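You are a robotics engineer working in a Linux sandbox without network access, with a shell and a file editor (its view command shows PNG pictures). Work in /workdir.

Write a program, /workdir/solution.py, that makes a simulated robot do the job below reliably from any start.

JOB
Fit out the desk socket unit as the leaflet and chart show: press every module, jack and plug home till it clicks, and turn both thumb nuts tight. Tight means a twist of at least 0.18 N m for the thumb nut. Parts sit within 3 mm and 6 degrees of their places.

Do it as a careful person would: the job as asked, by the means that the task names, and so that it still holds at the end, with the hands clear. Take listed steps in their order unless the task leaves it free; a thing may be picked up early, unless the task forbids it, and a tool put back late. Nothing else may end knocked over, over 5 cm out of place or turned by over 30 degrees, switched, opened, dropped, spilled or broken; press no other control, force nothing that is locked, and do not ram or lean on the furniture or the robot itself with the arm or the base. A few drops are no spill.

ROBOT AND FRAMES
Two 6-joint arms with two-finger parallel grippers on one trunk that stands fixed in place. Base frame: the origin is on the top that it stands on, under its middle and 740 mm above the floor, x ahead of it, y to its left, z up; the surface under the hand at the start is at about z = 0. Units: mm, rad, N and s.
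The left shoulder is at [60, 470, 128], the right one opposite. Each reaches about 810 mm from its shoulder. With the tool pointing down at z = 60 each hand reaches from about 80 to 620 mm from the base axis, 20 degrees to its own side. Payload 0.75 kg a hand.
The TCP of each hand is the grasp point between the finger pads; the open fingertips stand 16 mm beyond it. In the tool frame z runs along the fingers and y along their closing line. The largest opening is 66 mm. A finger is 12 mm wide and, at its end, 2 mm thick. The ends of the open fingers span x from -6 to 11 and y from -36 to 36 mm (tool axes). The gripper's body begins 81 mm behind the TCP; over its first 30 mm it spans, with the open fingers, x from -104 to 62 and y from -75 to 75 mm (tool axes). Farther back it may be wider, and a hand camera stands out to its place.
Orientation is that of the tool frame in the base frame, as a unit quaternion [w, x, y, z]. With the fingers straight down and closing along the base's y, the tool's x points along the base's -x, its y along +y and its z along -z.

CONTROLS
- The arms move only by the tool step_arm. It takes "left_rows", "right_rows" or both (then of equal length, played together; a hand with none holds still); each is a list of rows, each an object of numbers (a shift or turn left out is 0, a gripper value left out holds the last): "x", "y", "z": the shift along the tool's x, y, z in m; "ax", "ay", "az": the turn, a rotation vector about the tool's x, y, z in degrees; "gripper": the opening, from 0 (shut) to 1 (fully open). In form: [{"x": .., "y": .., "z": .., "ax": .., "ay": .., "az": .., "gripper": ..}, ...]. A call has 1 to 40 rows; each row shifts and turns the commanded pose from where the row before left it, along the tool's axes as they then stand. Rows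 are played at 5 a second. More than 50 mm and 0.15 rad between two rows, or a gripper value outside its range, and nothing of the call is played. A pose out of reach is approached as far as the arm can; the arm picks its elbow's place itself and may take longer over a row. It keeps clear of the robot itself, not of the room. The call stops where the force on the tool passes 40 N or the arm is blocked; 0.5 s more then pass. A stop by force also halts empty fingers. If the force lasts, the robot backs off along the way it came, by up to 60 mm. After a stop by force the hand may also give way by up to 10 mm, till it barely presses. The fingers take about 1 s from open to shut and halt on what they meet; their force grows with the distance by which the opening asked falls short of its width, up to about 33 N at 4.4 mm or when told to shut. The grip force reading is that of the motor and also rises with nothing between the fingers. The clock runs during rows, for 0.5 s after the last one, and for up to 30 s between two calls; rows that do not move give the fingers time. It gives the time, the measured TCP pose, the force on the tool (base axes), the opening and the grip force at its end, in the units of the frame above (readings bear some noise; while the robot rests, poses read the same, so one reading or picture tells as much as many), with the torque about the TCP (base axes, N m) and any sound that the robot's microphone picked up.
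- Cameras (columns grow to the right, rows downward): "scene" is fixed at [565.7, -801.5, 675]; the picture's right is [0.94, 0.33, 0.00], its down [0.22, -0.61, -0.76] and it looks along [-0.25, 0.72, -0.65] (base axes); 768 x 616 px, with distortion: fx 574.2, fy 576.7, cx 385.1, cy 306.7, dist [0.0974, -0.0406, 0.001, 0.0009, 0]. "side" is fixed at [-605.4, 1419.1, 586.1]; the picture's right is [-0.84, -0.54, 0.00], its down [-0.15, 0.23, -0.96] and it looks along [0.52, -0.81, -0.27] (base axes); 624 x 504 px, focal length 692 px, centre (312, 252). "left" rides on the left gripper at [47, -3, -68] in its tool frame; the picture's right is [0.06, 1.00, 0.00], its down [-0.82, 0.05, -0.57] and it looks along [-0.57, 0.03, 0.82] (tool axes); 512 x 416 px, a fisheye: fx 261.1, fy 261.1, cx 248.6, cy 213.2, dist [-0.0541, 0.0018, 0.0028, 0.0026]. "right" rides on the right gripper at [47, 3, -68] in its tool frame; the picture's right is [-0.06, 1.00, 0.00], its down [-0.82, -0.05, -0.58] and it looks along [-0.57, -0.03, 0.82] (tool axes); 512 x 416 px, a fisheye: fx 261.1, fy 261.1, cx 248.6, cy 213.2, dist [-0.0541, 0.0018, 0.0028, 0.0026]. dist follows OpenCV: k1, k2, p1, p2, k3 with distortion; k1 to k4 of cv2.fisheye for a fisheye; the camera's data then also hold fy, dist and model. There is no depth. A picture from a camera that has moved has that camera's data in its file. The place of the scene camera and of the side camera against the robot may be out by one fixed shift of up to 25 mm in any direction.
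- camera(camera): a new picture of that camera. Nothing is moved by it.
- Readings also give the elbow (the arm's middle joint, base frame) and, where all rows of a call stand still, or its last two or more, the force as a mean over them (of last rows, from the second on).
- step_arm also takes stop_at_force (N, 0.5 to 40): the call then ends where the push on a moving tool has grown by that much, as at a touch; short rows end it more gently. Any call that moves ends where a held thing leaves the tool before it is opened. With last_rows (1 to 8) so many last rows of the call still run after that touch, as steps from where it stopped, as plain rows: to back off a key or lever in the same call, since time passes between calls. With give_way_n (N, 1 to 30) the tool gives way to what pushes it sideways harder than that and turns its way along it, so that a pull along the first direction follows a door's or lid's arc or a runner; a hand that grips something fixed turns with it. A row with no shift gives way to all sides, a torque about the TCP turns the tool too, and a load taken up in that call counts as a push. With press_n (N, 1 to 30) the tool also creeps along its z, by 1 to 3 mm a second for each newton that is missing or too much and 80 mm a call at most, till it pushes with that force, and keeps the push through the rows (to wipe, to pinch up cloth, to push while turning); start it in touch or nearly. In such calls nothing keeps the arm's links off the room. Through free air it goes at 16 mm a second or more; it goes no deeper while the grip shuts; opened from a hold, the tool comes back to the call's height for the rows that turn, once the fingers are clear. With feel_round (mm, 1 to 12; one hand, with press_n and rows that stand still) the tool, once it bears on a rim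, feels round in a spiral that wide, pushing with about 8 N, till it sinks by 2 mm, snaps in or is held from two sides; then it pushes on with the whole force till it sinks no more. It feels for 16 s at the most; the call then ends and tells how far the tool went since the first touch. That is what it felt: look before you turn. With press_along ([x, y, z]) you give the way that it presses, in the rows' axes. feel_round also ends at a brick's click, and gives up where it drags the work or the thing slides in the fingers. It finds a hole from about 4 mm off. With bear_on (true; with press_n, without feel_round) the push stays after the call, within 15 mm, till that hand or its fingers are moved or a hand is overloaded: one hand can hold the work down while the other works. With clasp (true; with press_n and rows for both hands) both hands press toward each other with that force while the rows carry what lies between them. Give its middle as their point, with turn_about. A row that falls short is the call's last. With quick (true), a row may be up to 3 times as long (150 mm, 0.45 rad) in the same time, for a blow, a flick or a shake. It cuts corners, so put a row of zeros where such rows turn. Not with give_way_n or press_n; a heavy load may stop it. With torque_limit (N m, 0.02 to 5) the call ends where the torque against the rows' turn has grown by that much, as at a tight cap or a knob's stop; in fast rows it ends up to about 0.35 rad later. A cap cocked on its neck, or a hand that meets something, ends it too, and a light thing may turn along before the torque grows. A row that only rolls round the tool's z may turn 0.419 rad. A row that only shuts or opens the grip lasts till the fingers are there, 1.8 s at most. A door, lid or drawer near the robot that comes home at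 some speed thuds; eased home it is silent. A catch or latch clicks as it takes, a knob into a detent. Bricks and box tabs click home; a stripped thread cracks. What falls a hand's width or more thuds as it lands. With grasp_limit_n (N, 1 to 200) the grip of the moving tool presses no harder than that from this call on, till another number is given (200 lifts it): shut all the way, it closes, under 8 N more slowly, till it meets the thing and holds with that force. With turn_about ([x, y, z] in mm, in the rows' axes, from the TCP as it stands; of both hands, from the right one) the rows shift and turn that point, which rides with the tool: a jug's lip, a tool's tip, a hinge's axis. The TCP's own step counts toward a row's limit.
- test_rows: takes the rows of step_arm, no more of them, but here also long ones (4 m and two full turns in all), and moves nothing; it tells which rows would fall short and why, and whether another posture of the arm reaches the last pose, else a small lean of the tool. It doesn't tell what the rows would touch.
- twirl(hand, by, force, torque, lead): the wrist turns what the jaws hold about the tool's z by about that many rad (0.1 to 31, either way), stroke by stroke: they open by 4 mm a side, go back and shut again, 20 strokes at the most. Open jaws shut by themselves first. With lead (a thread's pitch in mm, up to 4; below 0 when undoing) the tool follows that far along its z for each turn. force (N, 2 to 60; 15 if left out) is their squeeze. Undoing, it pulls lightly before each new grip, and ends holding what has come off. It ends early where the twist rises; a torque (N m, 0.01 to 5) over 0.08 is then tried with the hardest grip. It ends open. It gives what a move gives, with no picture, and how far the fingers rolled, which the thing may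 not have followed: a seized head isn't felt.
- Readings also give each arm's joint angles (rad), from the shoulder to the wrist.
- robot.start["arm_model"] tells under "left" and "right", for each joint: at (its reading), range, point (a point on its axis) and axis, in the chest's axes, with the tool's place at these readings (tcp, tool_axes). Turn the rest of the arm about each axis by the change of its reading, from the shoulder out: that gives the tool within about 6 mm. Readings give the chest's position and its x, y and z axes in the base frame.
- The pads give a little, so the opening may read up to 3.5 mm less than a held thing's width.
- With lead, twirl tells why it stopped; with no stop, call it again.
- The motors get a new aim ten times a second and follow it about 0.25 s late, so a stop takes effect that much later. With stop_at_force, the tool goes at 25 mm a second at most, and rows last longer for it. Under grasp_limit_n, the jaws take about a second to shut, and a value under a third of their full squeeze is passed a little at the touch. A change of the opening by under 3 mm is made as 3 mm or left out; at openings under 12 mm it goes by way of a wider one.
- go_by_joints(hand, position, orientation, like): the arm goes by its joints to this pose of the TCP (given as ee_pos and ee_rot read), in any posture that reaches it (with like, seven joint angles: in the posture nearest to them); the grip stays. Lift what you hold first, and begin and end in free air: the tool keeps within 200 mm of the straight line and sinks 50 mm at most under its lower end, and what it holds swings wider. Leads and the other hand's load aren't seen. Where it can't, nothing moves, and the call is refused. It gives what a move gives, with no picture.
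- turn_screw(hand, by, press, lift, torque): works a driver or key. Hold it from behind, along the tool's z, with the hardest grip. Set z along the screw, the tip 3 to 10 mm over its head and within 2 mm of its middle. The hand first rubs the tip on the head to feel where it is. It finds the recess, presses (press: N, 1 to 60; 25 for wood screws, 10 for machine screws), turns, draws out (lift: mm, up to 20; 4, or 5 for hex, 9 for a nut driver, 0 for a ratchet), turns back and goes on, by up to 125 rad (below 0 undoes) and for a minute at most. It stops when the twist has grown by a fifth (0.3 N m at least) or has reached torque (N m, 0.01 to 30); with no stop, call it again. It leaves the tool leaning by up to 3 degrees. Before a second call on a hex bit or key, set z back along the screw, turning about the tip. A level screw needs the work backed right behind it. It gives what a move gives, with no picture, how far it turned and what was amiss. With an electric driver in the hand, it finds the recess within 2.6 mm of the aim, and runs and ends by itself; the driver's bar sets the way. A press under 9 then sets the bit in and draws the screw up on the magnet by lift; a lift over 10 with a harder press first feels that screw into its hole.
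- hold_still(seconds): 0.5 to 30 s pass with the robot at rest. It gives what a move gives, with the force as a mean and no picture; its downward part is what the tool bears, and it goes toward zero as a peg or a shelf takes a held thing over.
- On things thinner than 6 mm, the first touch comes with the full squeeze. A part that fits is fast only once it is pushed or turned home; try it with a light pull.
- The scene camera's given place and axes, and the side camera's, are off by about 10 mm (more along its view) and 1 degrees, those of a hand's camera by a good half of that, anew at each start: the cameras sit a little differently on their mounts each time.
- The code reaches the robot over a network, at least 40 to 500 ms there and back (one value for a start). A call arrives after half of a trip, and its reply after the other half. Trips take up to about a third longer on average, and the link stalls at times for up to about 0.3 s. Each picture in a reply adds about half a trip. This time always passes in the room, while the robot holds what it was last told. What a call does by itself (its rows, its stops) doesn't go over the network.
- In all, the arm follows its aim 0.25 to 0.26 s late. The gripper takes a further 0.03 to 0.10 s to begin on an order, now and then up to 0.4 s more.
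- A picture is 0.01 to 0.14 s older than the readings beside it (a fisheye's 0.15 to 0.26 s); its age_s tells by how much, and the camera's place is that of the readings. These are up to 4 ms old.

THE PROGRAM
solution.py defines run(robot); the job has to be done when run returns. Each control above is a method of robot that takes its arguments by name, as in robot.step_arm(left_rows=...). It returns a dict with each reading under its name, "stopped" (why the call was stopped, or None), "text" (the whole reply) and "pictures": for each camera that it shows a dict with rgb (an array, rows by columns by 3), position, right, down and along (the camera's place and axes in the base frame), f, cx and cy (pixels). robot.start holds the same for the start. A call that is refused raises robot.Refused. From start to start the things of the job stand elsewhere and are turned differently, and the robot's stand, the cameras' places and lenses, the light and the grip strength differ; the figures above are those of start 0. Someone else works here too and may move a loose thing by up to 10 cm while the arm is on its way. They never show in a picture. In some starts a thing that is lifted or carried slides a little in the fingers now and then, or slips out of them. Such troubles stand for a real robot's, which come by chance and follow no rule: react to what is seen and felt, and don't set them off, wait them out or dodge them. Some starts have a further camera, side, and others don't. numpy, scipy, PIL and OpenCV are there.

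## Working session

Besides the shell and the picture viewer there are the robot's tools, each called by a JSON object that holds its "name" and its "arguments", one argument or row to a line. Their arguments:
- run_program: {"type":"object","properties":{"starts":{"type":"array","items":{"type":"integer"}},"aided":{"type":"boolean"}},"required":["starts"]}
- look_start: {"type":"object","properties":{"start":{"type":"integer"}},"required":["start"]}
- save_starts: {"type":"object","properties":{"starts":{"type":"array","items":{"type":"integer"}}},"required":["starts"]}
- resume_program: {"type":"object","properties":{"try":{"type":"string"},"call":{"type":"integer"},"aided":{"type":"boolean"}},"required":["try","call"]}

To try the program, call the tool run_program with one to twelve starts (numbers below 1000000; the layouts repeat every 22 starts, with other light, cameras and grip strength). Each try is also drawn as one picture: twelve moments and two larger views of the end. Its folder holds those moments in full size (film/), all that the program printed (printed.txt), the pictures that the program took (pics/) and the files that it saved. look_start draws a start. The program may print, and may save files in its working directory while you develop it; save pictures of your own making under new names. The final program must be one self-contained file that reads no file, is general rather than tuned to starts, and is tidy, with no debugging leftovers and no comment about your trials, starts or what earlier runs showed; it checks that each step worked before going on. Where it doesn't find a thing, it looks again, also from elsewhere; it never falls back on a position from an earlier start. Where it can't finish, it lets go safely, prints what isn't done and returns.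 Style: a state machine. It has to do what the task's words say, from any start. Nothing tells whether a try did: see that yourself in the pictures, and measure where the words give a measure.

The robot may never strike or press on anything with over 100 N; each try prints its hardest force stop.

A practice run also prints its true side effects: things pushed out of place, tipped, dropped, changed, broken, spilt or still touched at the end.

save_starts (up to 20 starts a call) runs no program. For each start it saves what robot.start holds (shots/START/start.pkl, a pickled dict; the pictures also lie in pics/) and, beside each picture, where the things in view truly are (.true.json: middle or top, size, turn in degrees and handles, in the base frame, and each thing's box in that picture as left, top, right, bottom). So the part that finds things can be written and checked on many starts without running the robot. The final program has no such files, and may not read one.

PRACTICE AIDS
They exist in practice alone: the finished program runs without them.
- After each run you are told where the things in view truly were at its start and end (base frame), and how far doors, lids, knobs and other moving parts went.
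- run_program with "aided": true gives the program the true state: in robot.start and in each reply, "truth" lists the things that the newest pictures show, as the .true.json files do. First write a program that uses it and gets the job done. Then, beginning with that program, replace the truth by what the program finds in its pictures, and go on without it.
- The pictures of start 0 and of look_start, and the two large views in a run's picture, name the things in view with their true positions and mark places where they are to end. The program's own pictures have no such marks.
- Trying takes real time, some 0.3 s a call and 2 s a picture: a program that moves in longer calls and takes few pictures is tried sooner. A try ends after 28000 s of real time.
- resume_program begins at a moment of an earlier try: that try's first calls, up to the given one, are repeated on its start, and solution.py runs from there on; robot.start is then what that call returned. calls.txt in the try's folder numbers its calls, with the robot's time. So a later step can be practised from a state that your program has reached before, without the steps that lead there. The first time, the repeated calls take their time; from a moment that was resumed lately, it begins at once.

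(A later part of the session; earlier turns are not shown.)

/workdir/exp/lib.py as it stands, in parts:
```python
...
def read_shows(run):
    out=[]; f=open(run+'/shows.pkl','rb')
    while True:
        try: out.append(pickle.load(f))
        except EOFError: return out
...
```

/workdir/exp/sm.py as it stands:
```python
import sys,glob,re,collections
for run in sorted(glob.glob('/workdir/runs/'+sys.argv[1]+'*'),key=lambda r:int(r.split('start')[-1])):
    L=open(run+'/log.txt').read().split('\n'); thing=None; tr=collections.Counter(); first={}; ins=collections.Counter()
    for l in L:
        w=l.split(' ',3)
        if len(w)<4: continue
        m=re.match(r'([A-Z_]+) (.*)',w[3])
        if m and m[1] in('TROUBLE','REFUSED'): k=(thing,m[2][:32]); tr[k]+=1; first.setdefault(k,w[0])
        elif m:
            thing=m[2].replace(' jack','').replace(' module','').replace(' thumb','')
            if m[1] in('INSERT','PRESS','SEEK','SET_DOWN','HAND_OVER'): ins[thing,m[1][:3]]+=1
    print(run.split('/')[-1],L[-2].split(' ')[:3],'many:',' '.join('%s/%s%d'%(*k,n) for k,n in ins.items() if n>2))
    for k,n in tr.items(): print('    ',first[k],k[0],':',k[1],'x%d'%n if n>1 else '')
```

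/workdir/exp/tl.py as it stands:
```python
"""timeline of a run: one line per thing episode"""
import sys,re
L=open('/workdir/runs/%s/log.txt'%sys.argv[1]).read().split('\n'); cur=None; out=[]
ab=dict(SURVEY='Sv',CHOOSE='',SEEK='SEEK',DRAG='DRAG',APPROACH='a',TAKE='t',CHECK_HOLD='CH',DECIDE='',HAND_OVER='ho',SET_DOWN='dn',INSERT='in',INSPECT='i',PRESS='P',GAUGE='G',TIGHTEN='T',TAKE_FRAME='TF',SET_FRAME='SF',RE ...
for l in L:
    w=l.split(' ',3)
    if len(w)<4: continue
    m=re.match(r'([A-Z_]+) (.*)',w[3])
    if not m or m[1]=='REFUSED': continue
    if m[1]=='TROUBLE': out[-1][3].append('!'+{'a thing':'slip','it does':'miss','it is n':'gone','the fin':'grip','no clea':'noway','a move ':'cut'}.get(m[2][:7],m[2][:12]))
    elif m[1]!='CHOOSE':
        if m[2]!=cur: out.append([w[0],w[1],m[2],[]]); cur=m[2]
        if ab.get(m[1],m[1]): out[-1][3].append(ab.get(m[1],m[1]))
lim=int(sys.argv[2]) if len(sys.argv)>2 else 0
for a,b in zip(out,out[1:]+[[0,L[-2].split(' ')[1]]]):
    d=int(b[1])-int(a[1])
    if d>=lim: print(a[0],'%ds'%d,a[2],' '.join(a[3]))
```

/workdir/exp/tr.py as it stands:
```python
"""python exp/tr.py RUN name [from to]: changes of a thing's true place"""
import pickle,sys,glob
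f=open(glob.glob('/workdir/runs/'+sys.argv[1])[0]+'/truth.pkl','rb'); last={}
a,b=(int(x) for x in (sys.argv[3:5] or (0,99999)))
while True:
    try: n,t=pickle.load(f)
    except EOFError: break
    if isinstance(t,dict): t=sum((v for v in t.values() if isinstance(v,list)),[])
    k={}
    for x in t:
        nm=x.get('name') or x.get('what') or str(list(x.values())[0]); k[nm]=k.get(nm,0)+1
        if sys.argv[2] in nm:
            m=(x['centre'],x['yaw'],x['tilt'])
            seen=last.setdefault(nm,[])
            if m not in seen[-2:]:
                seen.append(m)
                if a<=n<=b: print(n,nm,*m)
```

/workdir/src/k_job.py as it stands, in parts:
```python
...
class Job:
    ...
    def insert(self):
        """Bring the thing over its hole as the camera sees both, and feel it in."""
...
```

{"name": "run_program", "arguments": {
  "starts": [83,85,89,90,91,92,94,95,96,97,98,99],
  "aided": true
}}

```text
start 83: the program ran to its end; ended at 2571 s after 1191 calls; force stops 0; side effects: none; picture: runs/039_start83/film.png
truly, at the start (base frame, mm): top frame middle [445.0, -15.0, 17.0], turned -90.0 degrees; switch module middle [125.0, 46.0, 24.0], turned 24.0 degrees; socket module middle [217.0, 429.0, 21.0], turned -175.0 degrees; socket module middle [34.0, -98.0, 21.0], turned 20.0 degrees; charging module middle [406.0, 245.0, 21.0], turned -67.0 degrees; jack carrier middle [272.0, -454.0, 21.0], turned -138.0 degrees; jack carrier middle [146.0, 148.0, 21.0], turned -154.0 degrees; blank module middle [426.0, 326.0, 21.0], turned 155.0 degrees; network jack middle [156.0, 260.0, 9.0], turned -138.0 degrees; video jack middle [389.0, 175.0, 9.0], turned -7.0 degrees; network jack middle [76.0, 256.0, 9.0], turned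 -78.0 degrees; audio jack middle [279.0, 244.0, 9.0], turned 30.0 degrees; memory stick middle [235.0, 5.0, 40.0], turned -90.0 degrees; receiver dongle middle [268.0, -7.0, 4.0], turned 34.0 degrees; video dongle middle [235.0, -95.0, 50.0], turned -90.0 degrees; phone charger middle [281.0, -79.0, 12.0], turned 179.0 degrees
truly, at the end (base frame, mm): top frame middle [345.0, -14.0, 43.0], turned -90.0 degrees; switch module middle [345.0, 129.0, 32.0], turned -90.0 degrees; socket module middle [345.0, 81.0, 29.0], turned -90.0 degrees; socket module middle [345.0, 33.0, 29.0], turned 90.0 degrees; charging module middle [345.0, -15.0, 29.0], turned -90.0 degrees; jack carrier middle [345.0, -63.0, 29.0], turned -90.0 degrees; jack carrier middle [345.0, -111.0, 29.0], turned -90.0 degrees; blank module middle [345.0, -159.0, 29.0], turned -180.0 degrees; network jack middle [357.0, -111.0, 47.0], turned -90.0 degrees; video jack middle [357.0, -63.0, 47.0], turned -90.0 degrees; network jack middle [334.0, -111.0, 47.0], turned 90.0 degrees; audio jack middle [334.0, -63.0, 47.0], turned 90.0 degrees; memory stick middle [356.0, -16.0, 66.0], turned 91.0 degrees; receiver dongle middle [334.0, -15.0, 57.0], turned 89.0 degrees; video dongle middle [356.0, -63.0, 87.0], turned 90.0 degrees; phone charger middle [345.0, 81.0, 63.0], turned -90.0 degrees
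Every part has clicked home and both thumb nuts are tight.

start 85: the program ran to its end; ended at 2584 s after 1192 calls; force stops 0; side effects: none; picture: runs/039_start85/film.png
truly, at the start (base frame, mm): top frame middle [445.0, -15.0, 17.0], turned -90.0 degrees; switch module middle [209.0, -433.0, 24.0], turned -150.0 degrees; socket module middle [112.0, 60.0, 21.0], turned -110.0 degrees; socket module middle [361.0, -364.0, 21.0], turned -87.0 degrees; charging module middle [181.0, 192.0, 21.0], turned -82.0 degrees; jack carrier middle [300.0, -436.0, 21.0], turned 149.0 degrees; jack carrier middle [273.0, 282.0, 21.0], turned 101.0 degrees; blank module middle [401.0, 363.0, 21.0], turned 19.0 degrees; network jack middle [275.0, -10.0, 9.0], turned 63.0 degrees; video jack middle [171.0, 320.0, 9.0], turned -15.0 degrees; network jack middle [158.0, -106.0, 9.0], turned 161.0 degrees; audio jack middle [268.0, 350.0, 9.0], turned 22.0 degrees; memory stick middle [235.0, 5.0, 40.0], turned -90.0 degrees; receiver dongle middle [488.0, -248.0, 4.0], turned -63.0 degrees; video dongle middle [235.0, -95.0, 50.0], turned -90.0 degrees; phone charger middle [193.0, 96.0, 12.0], turned -9.0 degrees
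truly, at the end (base frame, mm): top frame middle [345.0, -16.0, 43.0], turned -90.0 degrees; switch module middle [345.0, 129.0, 32.0], turned -90.0 degrees; socket module middle [345.0, 81.0, 29.0], turned 90.0 degrees; socket module middle [345.0, 33.0, 29.0], turned -90.0 degrees; charging module middle [345.0, -15.0, 29.0], turned -90.0 degrees; jack carrier middle [345.0, -63.0, 29.0], turned -90.0 degrees; jack carrier middle [345.0, -111.0, 29.0], turned -90.0 degrees; blank module middle [345.0, -159.0, 29.0], turned 90.0 degrees; network jack middle [356.0, -111.0, 47.0], turned 90.0 degrees; video jack middle [357.0, -63.0, 47.0], turned -88.0 degrees; network jack middle [334.0, -111.0, 47.0], turned -89.0 degrees; audio jack middle [334.0, -63.0, 47.0], turned -90.0 degrees; memory stick middle [356.0, -15.0, 66.0], turned 89.0 degrees; receiver dongle middle [334.0, -15.0, 57.0], turned -91.0 degrees; video dongle middle [357.0, -63.0, 87.0], turned 91.0 degrees; phone charger middle [345.0, 82.0, 63.0], turned 90.0 degrees
Every part has clicked home and both thumb nuts are tight.

start 89: the program ran to its end; ended at 2473 s after 1186 calls; force stops 0; side effects: none; picture: runs/039_start89/film.png
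truly, at the start (base frame, mm): top frame middle [445.0, -15.0, 17.0], turned -90.0 degrees; switch module middle [256.0, -467.0, 24.0], turned -109.0 degrees; socket module middle [293.0, 339.0, 21.0], turned 134.0 degrees; socket module middle [353.0, -508.0, 21.0], turned -53.0 degrees; charging module middle [428.0, 439.0, 21.0], turned 77.0 degrees; jack carrier middle [276.0, -346.0, 21.0], turned -108.0 degrees; jack carrier middle [327.0, 461.0, 21.0], turned 166.0 degrees; blank module middle [423.0, 232.0, 21.0], turned -6.0 degrees; network jack middle [178.0, 63.0, 9.0], turned 136.0 degrees; video jack middle [277.0, -36.0, 9.0], turned 76.0 degrees; network jack middle [273.0, 150.0, 9.0], turned 83.0 degrees; audio jack middle [118.0, 223.0, 9.0], turned -25.0 degrees; memory stick middle [235.0, 5.0, 40.0], turned -90.0 degrees; receiver dongle middle [347.0, -101.0, 8.0], turned 92.0 degrees; video dongle middle [235.0, -95.0, 50.0], turned -90.0 degrees; phone charger middle [432.0, -380.0, 12.0], turned 113.0 degrees
truly, at the end (base frame, mm): top frame middle [445.0, -15.0, 17.0], turned -90.0 degrees; switch module middle [345.0, 129.0, 32.0], turned 89.0 degrees; socket module middle [345.0, 81.0, 29.0], turned 90.0 degrees; socket module middle [345.0, 33.0, 29.0], turned -90.0 degrees; charging module middle [345.0, -15.0, 29.0], turned 90.0 degrees; jack carrier middle [345.0, -63.0, 29.0], turned 90.0 degrees; jack carrier middle [345.0, -111.0, 33.0], turned 90.0 degrees; blank module middle [345.0, -159.0, 29.0], turned 90.0 degrees; network jack middle [178.0, 63.0, 9.0], turned 136.0 degrees; video jack middle [277.0, -36.0, 9.0], turned 76.0 degrees; network jack middle [273.0, 150.0, 9.0], turned 83.0 degrees; audio jack middle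 [118.0, 223.0, 9.0], turned -25.0 degrees; memory stick middle [235.0, 5.0, 40.0], turned -90.0 degrees; receiver dongle middle [351.0, -104.0, 8.0], turned 90.0 degrees; video dongle middle [235.0, -95.0, 50.0], turned -90.0 degrees; phone charger middle [432.0, -380.0, 12.0], turned 113.0 degrees
Not done: white carrier, purple jack, green jack, yellow jack, orange jack, top frame, left thumb nut, right thumb nut, safety plug, charger, receiver, memory stick, video dongle

start 90: the program ran to its end; ended at 3493 s after 1435 calls; force stops 0; side effects: none; picture: runs/039_start90/film.png
truly, at the start (base frame, mm): top frame middle [445.0, -65.0, 17.0], turned -90.0 degrees; switch module middle [453.0, -329.0, 24.0], turned 98.0 degrees; socket module middle [128.0, -15.0, 21.0], turned 114.0 degrees; socket module middle [388.0, -411.0, 21.0], turned 61.0 degrees; charging module middle [375.0, 389.0, 21.0], turned 123.0 degrees; jack carrier middle [131.0, -112.0, 21.0], turned 145.0 degrees; jack carrier middle [280.0, 206.0, 21.0], turned -116.0 degrees; blank module middle [372.0, 241.0, 21.0], turned -116.0 degrees; network jack middle [413.0, 170.0, 9.0], turned 171.0 degrees; video jack middle [472.0, 182.0, 9.0], turned 157.0 degrees; network jack middle [89.0, 203.0, 9.0], turned 144.0 degrees; audio jack middle [208.0, 276.0, 9.0], turned 131.0 degrees; memory stick middle [235.0, -45.0, 40.0], turned -90.0 degrees; receiver dongle middle [400.0, -340.0, 4.0], turned -178.0 degrees; video dongle middle [235.0, -145.0, 50.0], turned -90.0 degrees; phone charger middle [282.0, -15.0, 23.0], turned 90.0 degrees
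truly, at the end (base frame, mm): top frame middle [345.0, -66.0, 43.0], turned -90.0 degrees; switch module middle [345.0, 79.0, 32.0], turned -90.0 degrees; socket module middle [345.0, 31.0, 29.0], turned -89.0 degrees; socket module middle [345.0, -17.0, 29.0], turned 90.0 degrees; charging module middle [345.0, -65.0, 29.0], turned -90.0 degrees; jack carrier middle [345.0, -113.0, 29.0], turned -90.0 degrees; jack carrier middle [345.0, -161.0, 29.0], turned -90.0 degrees; blank module middle [345.0, -209.0, 29.0], turned -90.0 degrees; network jack middle [357.0, -161.0, 47.0], turned -90.0 degrees; video jack middle [357.0, -113.0, 47.0], turned 90.0 degrees; network jack middle [334.0, -161.0, 47.0], turned 90.0 degrees; audio jack middle [334.0, -113.0, 47.0], turned -90.0 degrees; memory stick middle [356.0, -65.0, 66.0], turned -90.0 degrees; receiver dongle middle [334.0, -65.0, 57.0], turned -91.0 degrees; video dongle middle [356.0, -113.0, 87.0], turned 90.0 degrees; phone charger middle [345.0, 31.0, 63.0], turned 91.0 degrees
Every part has clicked home and both thumb nuts are tight.

start 91: the program ran to its end; ended at 2257 s after 1063 calls; force stops 0; side effects: none; picture: runs/039_start91/film.png
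truly, at the start (base frame, mm): top frame middle [445.0, -65.0, 17.0], turned -90.0 degrees; switch module middle [369.0, -565.0, 24.0], turned -47.0 degrees; socket module middle [465.0, 399.0, 21.0], turned 112.0 degrees; socket module middle [307.0, -375.0, 21.0], turned 132.0 degrees; charging module middle [260.0, 279.0, 21.0], turned -81.0 degrees; jack carrier middle [77.0, -275.0, 21.0], turned -177.0 degrees; jack carrier middle [357.0, 282.0, 21.0], turned -20.0 degrees; blank module middle [391.0, 399.0, 21.0], turned 88.0 degrees; network jack middle [308.0, 189.0, 9.0], turned 78.0 degrees; video jack middle [136.0, -102.0, 9.0], turned 175.0 degrees; network jack middle [482.0, 193.0, 9.0], turned 168.0 degrees; audio jack middle [418.0, 200.0, 9.0], turned -78.0 degrees; memory stick middle [235.0, -45.0, 40.0], turned -90.0 degrees; receiver dongle middle [158.0, 216.0, 4.0], turned -26.0 degrees; video dongle middle [235.0, -145.0, 50.0], turned -90.0 degrees; phone charger middle [292.0, 26.0, 12.0], turned -7.0 degrees
truly, at the end (base frame, mm): top frame middle [345.0, -65.0, 43.0], turned -90.0 degrees; switch module middle [345.0, 79.0, 32.0], turned -90.0 degrees; socket module middle [345.0, 31.0, 29.0], turned 90.0 degrees; socket module middle [345.0, -17.0, 29.0], turned -90.0 degrees; charging module middle [345.0, -65.0, 29.0], turned -90.0 degrees; jack carrier middle [345.0, -113.0, 29.0], turned -90.0 degrees; jack carrier middle [345.0, -161.0, 29.0], turned -90.0 degrees; blank module middle [345.0, -209.0, 29.0], turned 0.0 degrees; network jack middle [356.0, -161.0, 47.0], turned 90.0 degrees; video jack middle [357.0, -113.0, 47.0], turned -90.0 degrees; network jack middle [334.0, -161.0, 47.0], turned -90.0 degrees;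 audio jack middle [334.0, -113.0, 47.0], turned 90.0 degrees; memory stick middle [356.0, -65.0, 66.0], turned -89.0 degrees; receiver dongle middle [333.0, -65.0, 57.0], turned -90.0 degrees; video dongle middle [357.0, -113.0, 87.0], turned 90.0 degrees; phone charger middle [345.0, 32.0, 63.0], turned -90.0 degrees
Every part has clicked home and both thumb nuts are tight.

start 92: the program ran to its end; ended at 2595 s after 1136 calls; force stops 0; side effects: none; picture: runs/039_start92/film.png
truly, at the start (base frame, mm): top frame middle [395.0, 35.0, 17.0], turned -90.0 degrees; switch module middle [94.0, -28.0, 24.0], turned 169.0 degrees; socket module middle [263.0, 332.0, 21.0], turned -46.0 degrees; socket module middle [53.0, -294.0, 21.0], turned -121.0 degrees; charging module middle [103.0, 174.0, 21.0], turned 13.0 degrees; jack carrier middle [224.0, -127.0, 21.0], turned -178.0 degrees; jack carrier middle [83.0, 323.0, 21.0], turned 105.0 degrees; blank module middle [340.0, 434.0, 21.0], turned -67.0 degrees; network jack middle [346.0, 362.0, 9.0], turned 125.0 degrees; video jack middle [295.0, 266.0, 11.0], turned 176.0 degrees; network jack middle [393.0, 287.0, 9.0], turned -106.0 degrees; audio jack middle [113.0, -129.0, 9.0], turned -170.0 degrees; memory stick middle [185.0, 55.0, 40.0], turned -90.0 degrees; receiver dongle middle [220.0, -292.0, 4.0], turned 131.0 degrees; video dongle middle [185.0, -45.0, 50.0], turned -90.0 degrees; phone charger middle [239.0, -20.0, 12.0], turned 173.0 degrees
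truly, at the end (base frame, mm): top frame middle [295.0, 35.0, 43.0], turned -90.0 degrees; switch module middle [295.0, 179.0, 32.0], turned -90.0 degrees; socket module middle [295.0, 131.0, 29.0], turned -90.0 degrees; socket module middle [295.0, 83.0, 29.0], turned 90.0 degrees; charging module middle [295.0, 35.0, 29.0], turned -90.0 degrees; jack carrier middle [295.0, -13.0, 29.0], turned -90.0 degrees; jack carrier middle [295.0, -61.0, 29.0], turned -90.0 degrees; blank module middle [295.0, -109.0, 29.0], turned 0.0 degrees; network jack middle [306.0, -61.0, 47.0], turned 90.0 degrees; video jack middle [307.0, -13.0, 47.0], turned 90.0 degrees; network jack middle [283.0, -61.0, 47.0], turned 90.0 degrees; audio jack middle [284.0, -13.0, 47.0], turned -90.0 degrees; memory stick middle [307.0, 35.0, 66.0], turned 90.0 degrees; receiver dongle middle [283.0, 35.0, 57.0], turned 90.0 degrees; video dongle middle [306.0, -13.0, 87.0], turned 90.0 degrees; phone charger middle [295.0, 131.0, 63.0], turned 90.0 degrees
Every part has clicked home and both thumb nuts are tight.

start 94: the program ran to its end; ended at 2644 s after 1103 calls; force stops 0; side effects: none; picture: runs/039_start94/film.png
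truly, at the start (base frame, mm): top frame middle [443.0, -15.0, 17.0], turned -91.0 degrees; switch module middle [239.0, -367.0, 24.0], turned -1.0 degrees; socket module middle [289.0, 299.0, 21.0], turned 139.0 degrees; socket module middle [325.0, -336.0, 21.0], turned -90.0 degrees; charging module middle [161.0, 350.0, 21.0], turned 110.0 degrees; jack carrier middle [339.0, -518.0, 21.0], turned 12.0 degrees; jack carrier middle [284.0, -20.0, 21.0], turned -171.0 degrees; blank module middle [255.0, 451.0, 21.0], turned 122.0 degrees; network jack middle [425.0, 234.0, 9.0], turned 96.0 degrees; video jack middle [180.0, -14.0, 9.0], turned -1.0 degrees; network jack middle [286.0, -90.0, 9.0], turned -21.0 degrees; audio jack middle [429.0, 401.0, 9.0], turned -51.0 degrees; memory stick middle [235.0, 5.0, 40.0], turned -90.0 degrees; receiver dongle middle [386.0, -30.0, 4.0], turned 180.0 degrees; video dongle middle [235.0, -95.0, 50.0], turned -90.0 degrees; phone charger middle [404.0, -346.0, 12.0], turned -25.0 degrees
truly, at the end (base frame, mm): top frame middle [345.0, -15.0, 43.0], turned -90.0 degrees; switch module middle [345.0, 129.0, 32.0], turned -90.0 degrees; socket module middle [345.0, 81.0, 29.0], turned 90.0 degrees; socket module middle [345.0, 33.0, 29.0], turned 90.0 degrees; charging module middle [345.0, -15.0, 29.0], turned -90.0 degrees; jack carrier middle [345.0, -63.0, 29.0], turned -90.0 degrees; jack carrier middle [345.0, -111.0, 29.0], turned -90.0 degrees; blank module middle [345.0, -159.0, 29.0], turned 0.0 degrees; network jack middle [356.0, -111.0, 47.0], turned 91.0 degrees; video jack middle [357.0, -63.0, 47.0], turned 89.0 degrees; network jack middle [334.0, -111.0, 47.0], turned -90.0 degrees; audio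 jack middle [334.0, -63.0, 47.0], turned 90.0 degrees; memory stick middle [356.0, -15.0, 66.0], turned -90.0 degrees; receiver dongle middle [334.0, -15.0, 57.0], turned 90.0 degrees; video dongle middle [356.0, -63.0, 87.0], turned 89.0 degrees; phone charger middle [345.0, 81.0, 63.0], turned -90.0 degrees
Every part has clicked home and both thumb nuts are tight.

start 95: the program ran to its end; ended at 2438 s after 1093 calls; force stops 0; side effects: none; picture: runs/039_start95/film.png
truly, at the start (base frame, mm): top frame middle [445.0, -65.0, 17.0], turned -90.0 degrees; switch module middle [131.0, -194.0, 24.0], turned 153.0 degrees; socket module middle [234.0, 404.0, 21.0], turned -168.0 degrees; socket module middle [8.0, -253.0, 21.0], turned 103.0 degrees; charging module middle [350.0, 312.0, 21.0], turned 45.0 degrees; jack carrier middle [226.0, -514.0, 21.0], turned -14.0 degrees; jack carrier middle [323.0, 201.0, 21.0], turned -155.0 degrees; blank module middle [212.0, 300.0, 21.0], turned -124.0 degrees; network jack middle [480.0, 203.0, 9.0], turned 21.0 degrees; video jack middle [286.0, -200.0, 9.0], turned -24.0 degrees; network jack middle [427.0, 193.0, 9.0], turned 73.0 degrees; audio jack middle [126.0, 184.0, 9.0], turned 47.0 degrees; memory stick middle [235.0, -45.0, 40.0], turned -90.0 degrees; receiver dongle middle [392.0, -311.0, 4.0], turned 129.0 degrees; video dongle middle [235.0, -145.0, 50.0], turned -90.0 degrees; phone charger middle [342.0, -312.0, 13.0], turned -167.0 degrees
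truly, at the end (base frame, mm): top frame middle [345.0, -65.0, 43.0], turned -90.0 degrees; switch module middle [345.0, 79.0, 32.0], turned 90.0 degrees; socket module middle [345.0, 31.0, 29.0], turned -90.0 degrees; socket module middle [345.0, -17.0, 29.0], turned -91.0 degrees; charging module middle [345.0, -65.0, 29.0], turned -90.0 degrees; jack carrier middle [345.0, -113.0, 29.0], turned -90.0 degrees; jack carrier middle [345.0, -161.0, 29.0], turned -90.0 degrees; blank module middle [345.0, -209.0, 29.0], turned 0.0 degrees; network jack middle [356.0, -161.0, 47.0], turned -90.0 degrees; video jack middle [357.0, -113.0, 47.0], turned 91.0 degrees; network jack middle [334.0, -161.0, 47.0], turned 90.0 degrees; audio jack middle [334.0, -113.0, 47.0], turned -90.0 degrees; memory stick middle [356.0, -65.0, 66.0], turned 90.0 degrees; receiver dongle middle [333.0, -65.0, 57.0], turned 90.0 degrees; video dongle middle [356.0, -113.0, 88.0], turned -90.0 degrees; phone charger middle [345.0, 30.0, 63.0], turned 90.0 degrees
Every part has clicked home and both thumb nuts are tight.

start 96: the program ran to its end; ended at 2532 s after 1115 calls; force stops 0; side effects: none; picture: runs/039_start96/film.png
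truly, at the start (base frame, mm): top frame middle [445.0, -15.0, 17.0], turned -90.0 degrees; switch module middle [275.0, -157.0, 24.0], turned 1.0 degrees; socket module middle [345.0, 360.0, 21.0], turned 113.0 degrees; socket module middle [249.0, -357.0, 21.0], turned 165.0 degrees; charging module middle [153.0, 53.0, 21.0], turned 88.0 degrees; jack carrier middle [225.0, -442.0, 21.0], turned 94.0 degrees; jack carrier middle [123.0, 205.0, 21.0], turned 145.0 degrees; blank module middle [191.0, 339.0, 21.0], turned 161.0 degrees; network jack middle [283.0, -3.0, 9.0], turned 32.0 degrees; video jack middle [133.0, -32.0, 9.0], turned -136.0 degrees; network jack middle [334.0, 251.0, 9.0], turned 94.0 degrees; audio jack middle [205.0, 274.0, 9.0], turned -113.0 degrees; memory stick middle [235.0, 5.0, 40.0], turned -90.0 degrees; receiver dongle middle [132.0, -314.0, 4.0], turned 138.0 degrees; video dongle middle [235.0, -95.0, 50.0], turned -90.0 degrees; phone charger middle [321.0, -397.0, 12.0], turned -173.0 degrees
truly, at the end (base frame, mm): top frame middle [345.0, -16.0, 43.0], turned -90.0 degrees; switch module middle [345.0, 129.0, 32.0], turned -90.0 degrees; socket module middle [345.0, 81.0, 29.0], turned 90.0 degrees; socket module middle [345.0, 33.0, 29.0], turned 90.0 degrees; charging module middle [345.0, -15.0, 29.0], turned -89.0 degrees; jack carrier middle [345.0, -63.0, 29.0], turned -90.0 degrees; jack carrier middle [345.0, -111.0, 29.0], turned -90.0 degrees; blank module middle [345.0, -159.0, 29.0], turned 90.0 degrees; network jack middle [356.0, -111.0, 47.0], turned -90.0 degrees; video jack middle [357.0, -63.0, 47.0], turned 90.0 degrees; network jack middle [334.0, -111.0, 47.0], turned -90.0 degrees; audio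 jack middle [334.0, -63.0, 47.0], turned -90.0 degrees; memory stick middle [357.0, -16.0, 66.0], turned -89.0 degrees; receiver dongle middle [334.0, -15.0, 57.0], turned -89.0 degrees; video dongle middle [357.0, -63.0, 87.0], turned 90.0 degrees; phone charger middle [345.0, 82.0, 63.0], turned 90.0 degrees
Every part has clicked home and both thumb nuts are tight.

start 97: the program ran to its end; ended at 2148 s after 1051 calls; force stops 0; side effects: none; picture: runs/039_start97/film.png
truly, at the start (base frame, mm): top frame middle [445.0, -15.0, 17.0], turned -90.0 degrees; switch module middle [500.0, -368.0, 24.0], turned -7.0 degrees; socket module middle [426.0, 461.0, 21.0], turned -61.0 degrees; socket module middle [467.0, -270.0, 21.0], turned 98.0 degrees; charging module middle [286.0, 314.0, 21.0], turned 149.0 degrees; jack carrier middle [387.0, -425.0, 21.0], turned -179.0 degrees; jack carrier middle [142.0, 159.0, 21.0], turned -179.0 degrees; blank module middle [430.0, 344.0, 21.0], turned -114.0 degrees; network jack middle [136.0, 95.0, 9.0], turned -122.0 degrees; video jack middle [206.0, 367.0, 9.0], turned 13.0 degrees; network jack middle [155.0, -175.0, 9.0], turned -14.0 degrees; audio jack middle [379.0, 252.0, 9.0], turned -45.0 degrees; memory stick middle [235.0, 5.0, 40.0], turned -90.0 degrees; receiver dongle middle [195.0, 21.0, 4.0], turned -114.0 degrees; video dongle middle [235.0, -95.0, 50.0], turned -90.0 degrees; phone charger middle [126.0, -286.0, 12.0], turned -135.0 degrees
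truly, at the end (base frame, mm): top frame middle [346.0, -15.0, 43.0], turned -90.0 degrees; switch module middle [345.0, 129.0, 32.0], turned 90.0 degrees; socket module middle [345.0, 81.0, 29.0], turned -90.0 degrees; socket module middle [345.0, 33.0, 29.0], turned 90.0 degrees; charging module middle [345.0, -15.0, 29.0], turned -90.0 degrees; jack carrier middle [345.0, -63.0, 29.0], turned -90.0 degrees; jack carrier middle [345.0, -111.0, 29.0], turned -90.0 degrees; blank module middle [345.0, -159.0, 29.0], turned 180.0 degrees; network jack middle [357.0, -111.0, 47.0], turned 90.0 degrees; video jack middle [357.0, -63.0, 47.0], turned -90.0 degrees; network jack middle [334.0, -111.0, 47.0], turned -90.0 degrees; audio jack middle [334.0, -63.0, 47.0], turned -91.0 degrees; memory stick middle [357.0, -15.0, 66.0], turned -89.0 degrees; receiver dongle middle [334.0, -15.0, 57.0], turned -91.0 degrees; video dongle middle [357.0, -63.0, 87.0], turned 91.0 degrees; phone charger middle [345.0, 82.0, 63.0], turned -90.0 degrees
Every part has clicked home and both thumb nuts are tight.

start 98: the program ran to its end; ended at 2036 s after 985 calls; force stops 0; side effects: none; picture: runs/039_start98/film.png
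truly, at the start (base frame, mm): top frame middle [395.0, -65.0, 17.0], turned -90.0 degrees; switch module middle [62.0, -233.0, 24.0], turned 56.0 degrees; socket module middle [408.0, 209.0, 21.0], turned 161.0 degrees; socket module middle [347.0, -420.0, 21.0], turned -12.0 degrees; charging module middle [307.0, 323.0, 21.0], turned 120.0 degrees; jack carrier middle [257.0, -449.0, 21.0], turned -79.0 degrees; jack carrier middle [188.0, 330.0, 21.0], turned 130.0 degrees; blank module middle [18.0, 114.0, 21.0], turned -28.0 degrees; network jack middle [287.0, 218.0, 9.0], turned 86.0 degrees; video jack middle [231.0, 90.0, 9.0], turned -86.0 degrees; network jack middle [230.0, 37.0, 9.0], turned -86.0 degrees; audio jack middle [239.0, -44.0, 9.0], turned 158.0 degrees; memory stick middle [185.0, -45.0, 40.0], turned -90.0 degrees; receiver dongle middle [452.0, -221.0, 4.0], turned -121.0 degrees; video dongle middle [185.0, -145.0, 50.0], turned -90.0 degrees; phone charger middle [371.0, -339.0, 12.0], turned -90.0 degrees
truly, at the end (base frame, mm): top frame middle [296.0, -65.0, 43.0], turned -90.0 degrees; switch module middle [295.0, 79.0, 32.0], turned 90.0 degrees; socket module middle [295.0, 31.0, 29.0], turned 90.0 degrees; socket module middle [295.0, -17.0, 29.0], turned 90.0 degrees; charging module middle [295.0, -65.0, 29.0], turned -90.0 degrees; jack carrier middle [295.0, -113.0, 29.0], turned -90.0 degrees; jack carrier middle [295.0, -161.0, 29.0], turned -90.0 degrees; blank module middle [295.0, -209.0, 29.0], turned -180.0 degrees; network jack middle [307.0, -161.0, 47.0], turned 90.0 degrees; video jack middle [307.0, -113.0, 47.0], turned -89.0 degrees; network jack middle [284.0, -161.0, 47.0], turned 90.0 degrees;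 audio jack middle [284.0, -113.0, 47.0], turned -90.0 degrees; memory stick middle [307.0, -64.0, 66.0], turned 92.0 degrees; receiver dongle middle [284.0, -65.0, 57.0], turned -90.0 degrees; video dongle middle [307.0, -113.0, 87.0], turned 90.0 degrees; phone charger middle [295.0, 32.0, 63.0], turned 90.0 degrees
Every part has clicked home and both thumb nuts are tight.

start 99: the program ran to its end; ended at 2835 s after 1317 calls; force stops 0; side effects: none; picture: runs/039_start99/film.png
truly, at the start (base frame, mm): top frame middle [445.0, -15.0, 17.0], turned -90.0 degrees; switch module middle [222.0, -453.0, 24.0], turned -139.0 degrees; socket module middle [316.0, 254.0, 21.0], turned -40.0 degrees; socket module middle [507.0, -474.0, 21.0], turned 46.0 degrees; charging module middle [351.0, 330.0, 21.0], turned -98.0 degrees; jack carrier middle [336.0, -360.0, 21.0], turned 59.0 degrees; jack carrier middle [35.0, 183.0, 21.0], turned -27.0 degrees; blank module middle [471.0, 460.0, 21.0], turned -71.0 degrees; network jack middle [434.0, 322.0, 9.0], turned 81.0 degrees; video jack middle [292.0, 69.0, 9.0], turned -104.0 degrees; network jack middle [96.0, 343.0, 9.0], turned 152.0 degrees; audio jack middle [488.0, 236.0, 9.0], turned -173.0 degrees; memory stick middle [235.0, 5.0, 40.0], turned -90.0 degrees; receiver dongle middle [390.0, -50.0, 4.0], turned -19.0 degrees; video dongle middle [235.0, -95.0, 50.0], turned -90.0 degrees; phone charger middle [140.0, 67.0, 12.0], turned -67.0 degrees
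truly, at the end (base frame, mm): top frame middle [345.0, -15.0, 43.0], turned -90.0 degrees; switch module middle [345.0, 129.0, 32.0], turned -90.0 degrees; socket module middle [345.0, 81.0, 29.0], turned 90.0 degrees; socket module middle [345.0, 33.0, 29.0], turned 90.0 degrees; charging module middle [345.0, -15.0, 29.0], turned -90.0 degrees; jack carrier middle [345.0, -63.0, 29.0], turned -90.0 degrees; jack carrier middle [345.0, -111.0, 29.0], turned -90.0 degrees; blank module middle [345.0, -159.0, 29.0], turned 0.0 degrees; network jack middle [356.0, -111.0, 47.0], turned 90.0 degrees; video jack middle [357.0, -63.0, 47.0], turned 90.0 degrees; network jack middle [333.0, -111.0, 47.0], turned 90.0 degrees; audio jack middle [334.0, -63.0, 47.0], turned 90.0 degrees; memory stick middle [356.0, -15.0, 66.0], turned 91.0 degrees; receiver dongle middle [333.0, -15.0, 57.0], turned 90.0 degrees; video dongle middle [357.0, -62.0, 87.0], turned -89.0 degrees; phone charger middle [345.0, 82.0, 63.0], turned 90.0 degrees
Every part has clicked home and both thumb nuts are tight.
```

```bash
cd /workdir; grep -n -i "receiver\|seek\|unit " runs/039_start89/printed.txt | cut -c1-200 | head -50; python exp/tl.py 039_start89 100 | cut -c1-160 | head -30
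```

```text
1:Not done: white carrier, purple jack, green jack, yellow jack, orange jack, top frame, left thumb nut, right thumb nut, safety plug, charger, receiver, memory stick, video dongle
2 126s None Sv
64 203s receiver DRAG !gone SEEK DRAG !gone SEEK DRAG a t DRAG a t !grip SEEK
138 131s blank module a t dn a t in i
229 160s white socket a !gone SEEK a t ho CH ho dn a t in i
325 257s white carrier a t in i P i P i P i a t in i P i P i P i
510 1328s white carrier a t in i P i P i P i a t in i P i P i P i a t in i P i P i P i a t in i P i P i P i a t in i P i P i P i a t in i P i P i P i a t in i P
```

```bash
cd /workdir && W=170 ./lg 039_start89 55 140 'touch|place|host|cal ' | head -70
```

```text
64   frame 0.79/1100/12/-1 0.79/1100/12/-1
64   board 0.71
64   board 0.76
64   unit [346.9 -14.7 0.0] ((safety plug, 0.64), (receiver, 0.62))
64   seek 30 ((safety plug, 0.79, [356.0 -238.0 14.0]), (receiver, 0.63, [349.0 -101.0 8.0]))
64   seek 30 ((receiver, 0.67, [349.0 -101.0 8.0]))
64   CHOOSE None
64   drag 28.4 for inf
64   DRAG receiver
66   lying 0.50 0.50 [-0.5 -0.7 -0.0 0.0 -0.0 1.1]
66   TROUBLE it is no longer there
66   RECOVER receiver
69   CHOOSE receiver
69   SEEK receiver
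69   seek 0 ((receiver, 0.00, None))
71   seek 1 ((receiver, 0.00, None))
73   seek 2 ((receiver, 0.70, [349.0 -101.0 9.0]))
73   CHOOSE receiver
73   drag 21.4 for inf
73   DRAG receiver
75   lying 0.49 0.51 [-0.4 0.0 -0.0 -0.0 -0.0 0.5]
75   TROUBLE it is no longer there
75   RECOVER receiver
78   CHOOSE receiver
78   SEEK receiver
78   seek 0 ((receiver, 0.00, None))
80   seek 1 ((receiver, 0.00, None))
82   seek 2 ((receiver, 0.70, [349.0 -101.0 8.0]))
82   seek 2 ((receiver, 0.69, [349.0 -101.0 8.0]))
82   CHOOSE receiver
82   drag 21.7 for inf
82   DRAG receiver
84   lying 0.66 0.66 [0.5 0.1 -0.0 -0.0 0.0 -0.7]
91   dragged [-3.2 4.9 0.8] [0.3 2.0 5.0]
92   dragged [-3.1 4.4 0.8] [-0.2 2.9 6.3]
93   dragged [-2.8 3.3 0.8] [-1.8 1.2 7.6]
94   dragged [0.4 0.7 0.7] [-0.6 3.4 7.0]
95   dragged [2.0 -1.8 1.0] [0.9 3.7 1.1]
96   dragged [2.0 -2.0 0.8] [-1.0 0.7 9.1]
97   dragged [2.1 -2.0 0.7] [0.6 1.5 9.1]
99   CHOOSE receiver
99   drag 20.2 for 16.1
99   APPROACH receiver
99   pick 16.1 right site 1.8 11.5 open 18.1 tilt 7 skew 0 [353.0 -105.7 8.3]
101   lying 0.73 0.65 [-0.6 -1.6 0.1 -0.0 -0.1 0.8]
101   TAKE receiver
101   CHOOSE receiver
101   drag 21.4 for 25.7
101   DRAG receiver
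103   lying 0.67 0.60 [-0.3 -0.1 -0.1 -0.0 -0.0 -0.2]
111   dragged [1.0 -0.3 -0.6] [-4.9 -4.6 4.4]
112   dragged [0.9 0.3 -0.6] [-0.8 -1.6 9.0]
113   dragged [0.9 0.4 -0.7] [-1.3 -1.8 9.3]
114   dragged [0.8 0.5 -0.7] [0.4 -1.4 8.0]
115   dragged [0.7 0.5 -0.7] [2.8 1.2 7.7]
117   CHOOSE receiver
117   drag 21.5 for 17.3
117   APPROACH receiver
117   pick 17.3 right site 1.8 11.5 open 18.1 tilt 7 skew 0 [352.4 -105.1 8.4]
119   lying 0.67 0.56 [0.5 -0.1 0.0 -0.0 0.0 -0.6]
119   TAKE receiver
119   pick 16.3 right site 1.8 11.5 open 18.1 tilt 7 skew 0 [352.9 -105.3 8.4]
122   lying 0.57 0.54 [-0.2 0.2 0.0 -0.0 0.1 -0.7]
123   reached [-1.7 -1.0 -6.6] [-5.2 -8.9 8.2]
124   reached [-2.7 -1.1 -5.8] [-7.8 -11.5 14.6]
127   shut 0.0 11.5 [1.5 1.9 -0.5]
128   TROUBLE the fingers did not shut on it as they should
128   RECOVER receiver
130   CHOOSE receiver
130   SEEK receiver
```

```bash
cd /workdir && W=150 ./lg 039_start89 130 139 'touch|place|host|cal ' | head -30; python exp/tr.py 039_start89 receiver 60 330 | head -20; cat exp/sh.py | head -30; python exp/sh.py 039_start89 $(python - <<'EOF'
import sys; sys.path.insert(0,'/workdir/exp')
from lib import *
S=[s for s in read_shows('/workdir/runs/039_start89') if s['name']=='receiver']
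print('%d-%d'%(S[0]['n'],S[-1]['n']))
EOF
) r=35 size=260 cols=4
```

```text
130   CHOOSE receiver
130   SEEK receiver
130   seek 0 ((receiver, 0.00, None))
132   seek 1 ((receiver, 0.00, None))
134   seek 2 ((receiver, 0.60, [335.0 -210.0 44.0]))
138   seek 4 ((receiver, 0.66, [237.0 -264.0 16.0]))
138   seek 4 ((receiver, 0.68, [237.0 -264.0 16.0]))
138   CHOOSE receiver
138   APPROACH blank module
138   pick 4.5 left site 38.5 46.8 open 62.8 tilt 15 skew 0 [424.4 232.4 21.3]
92 receiver dongle [347.0, -102.0, 8.0] 93.0 90
93 receiver dongle [348.0, -103.0, 8.0] 93.0 90
94 receiver dongle [351.0, -106.0, 8.0] 93.0 90
95 receiver dongle [351.0, -107.0, 8.0] 93.0 90
97 receiver dongle [351.0, -107.0, 8.0] 92.0 90
111 receiver dongle [351.0, -106.0, 8.0] 91.0 90
113 receiver dongle [351.0, -105.0, 8.0] 91.0 90
125 receiver dongle [351.0, -97.0, 8.0] 90.0 90
126 receiver dongle [351.0, -97.0, 8.0] 90.0 89
128 receiver dongle [351.0, -98.0, 8.0] 91.0 90
"""python exp/sh.py RUN n1 n2 .. [r=60] [size=250] [cols=4] : zoomed fits (n or a-b ranges); tag=xx filters"""
import sys; sys.path.insert(0,'/workdir/exp')
from lib import *
run=glob.glob('/workdir/runs/%s'%sys.argv[1])[0]; o=dict(r=45,size=250,cols=4,tag='',ov=1,out='/workdir/v/a.png'); ns=[]
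for a in sys.argv[2:]:
    if '=' in a: k,v=a.split('='); o[k]=type(o[k])(v)
    elif '-' in a: ns+=range(int(a.split('-')[0]),int(a.split('-')[1])+1)
    else: ns.append(int(a))
th={t.name:t for t in make_things()}; ims=[]
for s in read_shows(run):
    if s['n'] in ns and o['tag'] in s['tag']:
        v=pic_view(run,s['view'],s['n']-int(os.environ.get('SKIP',0))); sh=th[s['name']].shape
        ims.append(label(zoom(v,apply(s['T'],sh.middle if s['at'] is None else s['at']),o['r'],[(sh,s['T'])]*o['ov'],o['size']),'%d %s %s'%(s['n'],s['tag'],s['name'])))
mont(ims,o['cols'],o['out'])
```

View /workdir/v/a.png

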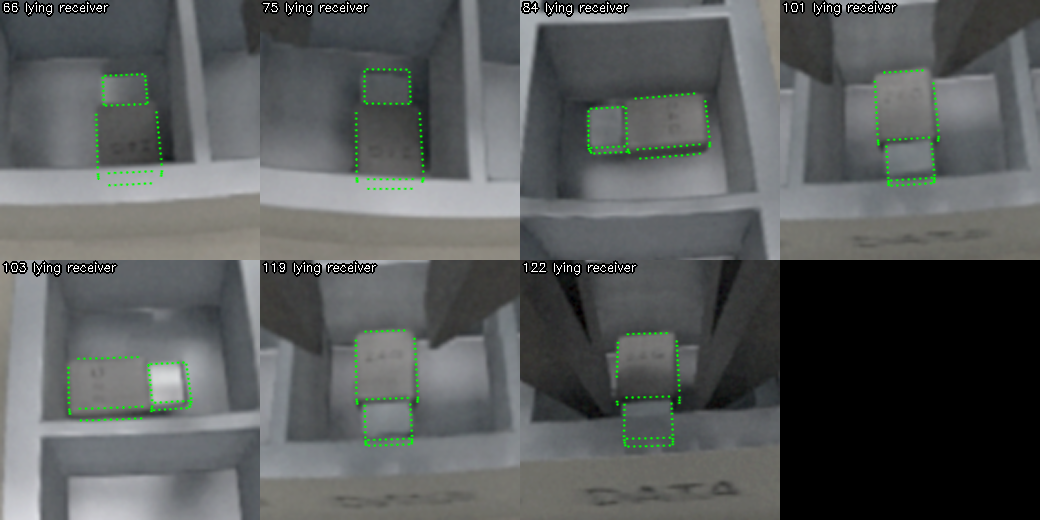

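```bash
cd /workdir && for r in 034_start1 038_start67; do echo == $r; W=130 ./lg $r 60 420 'touch|place|host|cal |dragged|seek|load|CHOOSE' | grep -n -m1 -B200 "DECIDE receiver" | cut -d- -f2- | grep -v "^$" | tail -42 | cut -c1-130; done
```

```text
== 034_start1
64   board 0.68
64   board 0.78
64   unit [347.1 -14.2 0.0] ((safety plug, 0.63), (receiver, 0.61))
64   drag 17.8 for inf
64   DRAG receiver
66   lying 0.68 0.61 [-0.5 0.8 -0.0 -0.0 -0.0 -3.3]
82   drag 16.6 for 13.6
82   APPROACH receiver
82   pick 13.6 right site 1.8 11.5 open 18.1 tilt 0 skew 0 [351.3 -110.3 8.2]
84   lying 0.58 0.51 [2.6 -2.9 -0.0 -0.0 0.2 3.3]
84   TAKE receiver
84   drag 17.2 for 31.0
84   DRAG receiver
87   lying 0.53 0.50 [-1.1 -0.2 -0.0 0.0 -0.1 -0.5]
95   drag 16.7 for 13.8
95   APPROACH receiver
95   pick 13.8 right site 1.8 11.5 open 18.1 tilt 0 skew 0 [353.8 -110.3 8.2]
98   lying 0.57 0.57 [-0.2 0.0 -0.0 0.0 -0.0 0.8]
98   TAKE receiver
98   pick 14.1 right site 1.8 11.5 open 18.1 tilt 0 skew 0 [353.6 -110.0 8.1]
100   lying 0.55 0.57 [-0.0 -0.3 0.0 0.0 -0.0 -1.2]
101   reached [1.4 0.7 -5.3] [-3.1 -5.7 7.3]
102   reached [-0.1 0.8 -3.7] [-6.8 -8.5 12.3]
105   shut 10.8 11.5 [-0.2 1.2 -0.5]
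25:107   DECIDE receiver
== 038_start67
123   pick 14.0 right site 1.8 11.5 open 18.1 tilt 3 skew 0 [353.2 -111.1 9.1]
125   lying 0.57 0.40 [-0.1 -0.1 0.0 -0.0 0.1 1.5]
125   TAKE receiver
125   drag 17.7 for 19.5
125   DRAG receiver
127   lying 0.71 0.60 [0.5 0.2 0.1 0.0 0.0 -0.1]
139   drag 17.5 for 14.5
139   APPROACH receiver
139   pick 14.5 right site 1.8 11.5 open 18.1 tilt 3 skew 0 [353.1 -110.9 9.1]
141   lying 0.59 0.46 [-0.3 0.7 -0.0 0.0 0.1 1.0]
141   TAKE receiver
141   drag 17.6 for 21.1
141   DRAG receiver
143   lying 0.70 0.63 [-0.5 0.1 -0.1 0.0 -0.0 -0.5]
155   drag 17.5 for 14.4
155   APPROACH receiver
155   pick 14.4 right site 1.8 11.5 open 18.1 tilt 2 skew 0 [352.7 -110.9 9.1]
157   lying 0.55 0.46 [-0.9 -1.4 0.0 0.0 0.1 0.5]
157   TAKE receiver
157   drag 17.1 for 21.1
157   DRAG receiver
159   lying 0.71 0.67 [0.1 -0.0 -0.1 0.0 -0.0 0.1]
172   drag 17.0 for 13.9
172   APPROACH receiver
172   pick 13.9 right site 1.8 11.5 open 18.1 tilt 2 skew 0 [352.8 -111.2 9.1]
174   lying 0.55 0.48 [-0.7 -1.8 -0.0 0.0 0.1 -0.1]
174   TAKE receiver
174   drag 17.3 for 18.1
174   DRAG receiver
176   lying 0.65 0.53 [-0.4 -0.1 0.0 0.1 0.0 -0.6]
186   drag 17.2 for 14.1
186   APPROACH receiver
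186   pick 14.1 right site 1.8 11.5 open 18.1 tilt 2 skew 0 [353.2 -111.0 9.0]
188   lying 0.59 0.48 [-0.1 -1.1 0.0 0.0 0.1 0.1]
188   TAKE receiver
188   pick 15.4 right site 1.8 11.5 open 18.1 tilt 2 skew 0 [353.1 -112.1 9.0]
191   lying 0.52 0.50 [-0.7 0.2 0.1 0.0 0.0 -1.2]
192   reached [-0.5 1.0 -5.4] [-0.5 -1.1 6.5]
193   reached [-0.6 0.9 -4.7] [-2.6 -3.1 4.5]
196   shut 10.9 11.5 [0.8 -0.7 -0.3]
198   CHECK_HOLD receiver
73:203   DECIDE receiver
```

```bash
cd /workdir && for r in runs/03[4589]_*; do W=100 ./lg $(basename $r) 0 5000 | grep -A1 "  lying" | grep -B1 "no longer" | grep lying | awk -v r=$(basename $r) '{print r,$1,$3,$4}'; done | awk '{printf "%s:%s %s/%s; ", substr($1,1,3) substr($1,10),$2,$3,$4}'; echo; for r in runs/03[4589]_*; do W=100 ./lg $(basename $r) 0 5000 | grep "  lying" | awk '$3<0.58 {printf "%s/%s ", $3,$4}'; done; echo; python exp/sm.py 039 | cut -c1-250 | head -40
```

```text
0341:697 0.40/0.73; 03412:249 -0.15/0.24; 03412:266 0.48/0.35; 03415:69 -0.07/0.11; 03415:477 0.30/0.20; 03416:92 0.10/0.10; 03417:1079 0.42/0.33; 03418:184 -0.12/0.05; 0345:900 0.05/0.09; 03546:119 -0.06/0.14; 03547:637 0.05/0.10; 03548:796 0.02/0.03; 03550:242 0.04/0.13; 03551:1309 0.49/0.20; 03551:1406 0.47/0.22; 03552:92 -0.08/0.07; 03553:220 -0.12/0.04; 03554:130 0.09/0.11; 03561:254 -0.20/0.07; 03866:67 -0.13/0.02; 03867:98 0.48/0.48; 03871:360 0.03/0.05; 03884:137 0.01/0.11; 03887:248 0.04/0.06; 03985:373 0.02/0.03; 03989:66 0.50/0.50; 03989:75 0.49/0.51; 03989:232 0.01/0.03; 03990:187 -0.11/0.03; 03990:1016 0.02/0.02; 03995:131 0.02/0.10; 03998:137 -0.12/0.09; 03999:67 -0.05/0.02; 
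0.53/0.50 0.57/0.57 0.55/0.57 0.40/0.73 -0.15/0.24 0.48/0.35 -0.07/0.11 0.30/0.20 0.10/0.10 0.51/0.21 0.42/0.33 0.57/0.23 -0.12/0.05 0.52/0.37 0.05/0.09 0.54/0.53 -0.06/0.14 0.55/0.33 0.52/0.32 0.53/0.37 0.52/0.39 0.05/0.10 0.02/0.03 0.04/0.13 0.56/0.27 0.52/0.20 0.57/0.21 0.49/0.20 0.47/0.22 0.56/0.16 -0.08/0.07 -0.12/0.04 0.09/0.11 -0.20/0.07 -0.13/0.02 0.50/0.54 0.48/0.48 0.57/0.40 0.55/0.46 0.55/0.48 0.52/0.50 0.55/0.63 0.03/0.05 0.01/0.11 0.04/0.06 0.02/0.03 0.50/0.50 0.49/0.51 0.57/0.54 0.01/0.03 0.00/0.90 0.00/0.82 -0.11/0.03 0.02/0.02 0.02/0.10 0.57/0.68 -0.12/0.09 -0.05/0.02 
039_start83 ['1191', '2571', '98'] many: memory stick/INS4
     72 red socket : go_by_joints it found no way the x2
     72 red socket : a move was cut short: out of rea x2
     168 white carrier : it does not go in 
039_start85 ['1192', '2584', '94'] many: white carrier/INS3 memory stick/INS3 orange/INS3
     158 white carrier : it does not go in 
     373 yellow : it is no longer there 
     400 yellow : go_by_joints it found no way the 
     664 orange : it does not go in x2
     1045 charger : it does not go in 
039_start89 ['1186', '2473', '126'] many: receiver/SEE3 white carrier/INS12 white carrier/PRE36
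     66 receiver : it is no longer there x2
     128 receiver : the fingers did not shut on it a 
     198 white socket : a thing left the fingers 
     232 white socket : it is no longer there 
039_start90 ['1435', '3493', '213'] many: white carrier/SET3 purple/INS3 memory stick/INS4 left nut/SET4 charger/INS6
     112 None : no clear way 
     187 white carrier : it is no longer there 
     809 left nut : something is under it x3
     1016 charger : it is no longer there 
     1111 charger : it does not go in x4
     1278 charger : go_by_joints it found no way the 
039_start91 ['1063', '2257', '87'] many: purple/INS3 memory stick/INS4
     282 purple : go_by_joints it found no way the 
     605 orange : go_by_joints it found no way the 
     654 green : go_by_joints it found no way the 
     914 charger : go_by_joints it found no way the 
     953 receiver : the fingers did not shut on it a 
039_start92 ['1136', '2595', '106'] many: memory stick/INS3
     110 charging : it does not go in 
     159 red socket : it does not go in 
     238 white carrier : it does not go in 
     599 purple : go_by_joints it found no way the 
     640 yellow : go_by_joints it found no way the 
     974 receiver : the fingers did not shut on it a x2
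039_start94 ['1103', '2644', '97'] many: purple/INS3 memory stick/INS3
     297 purple : go_by_joints it found no way the 
     431 orange : go_by_joints it found no way the 
     600 yellow : go_by_joints it found no way the 
     650 green : go_by_joints it found no way the 
```

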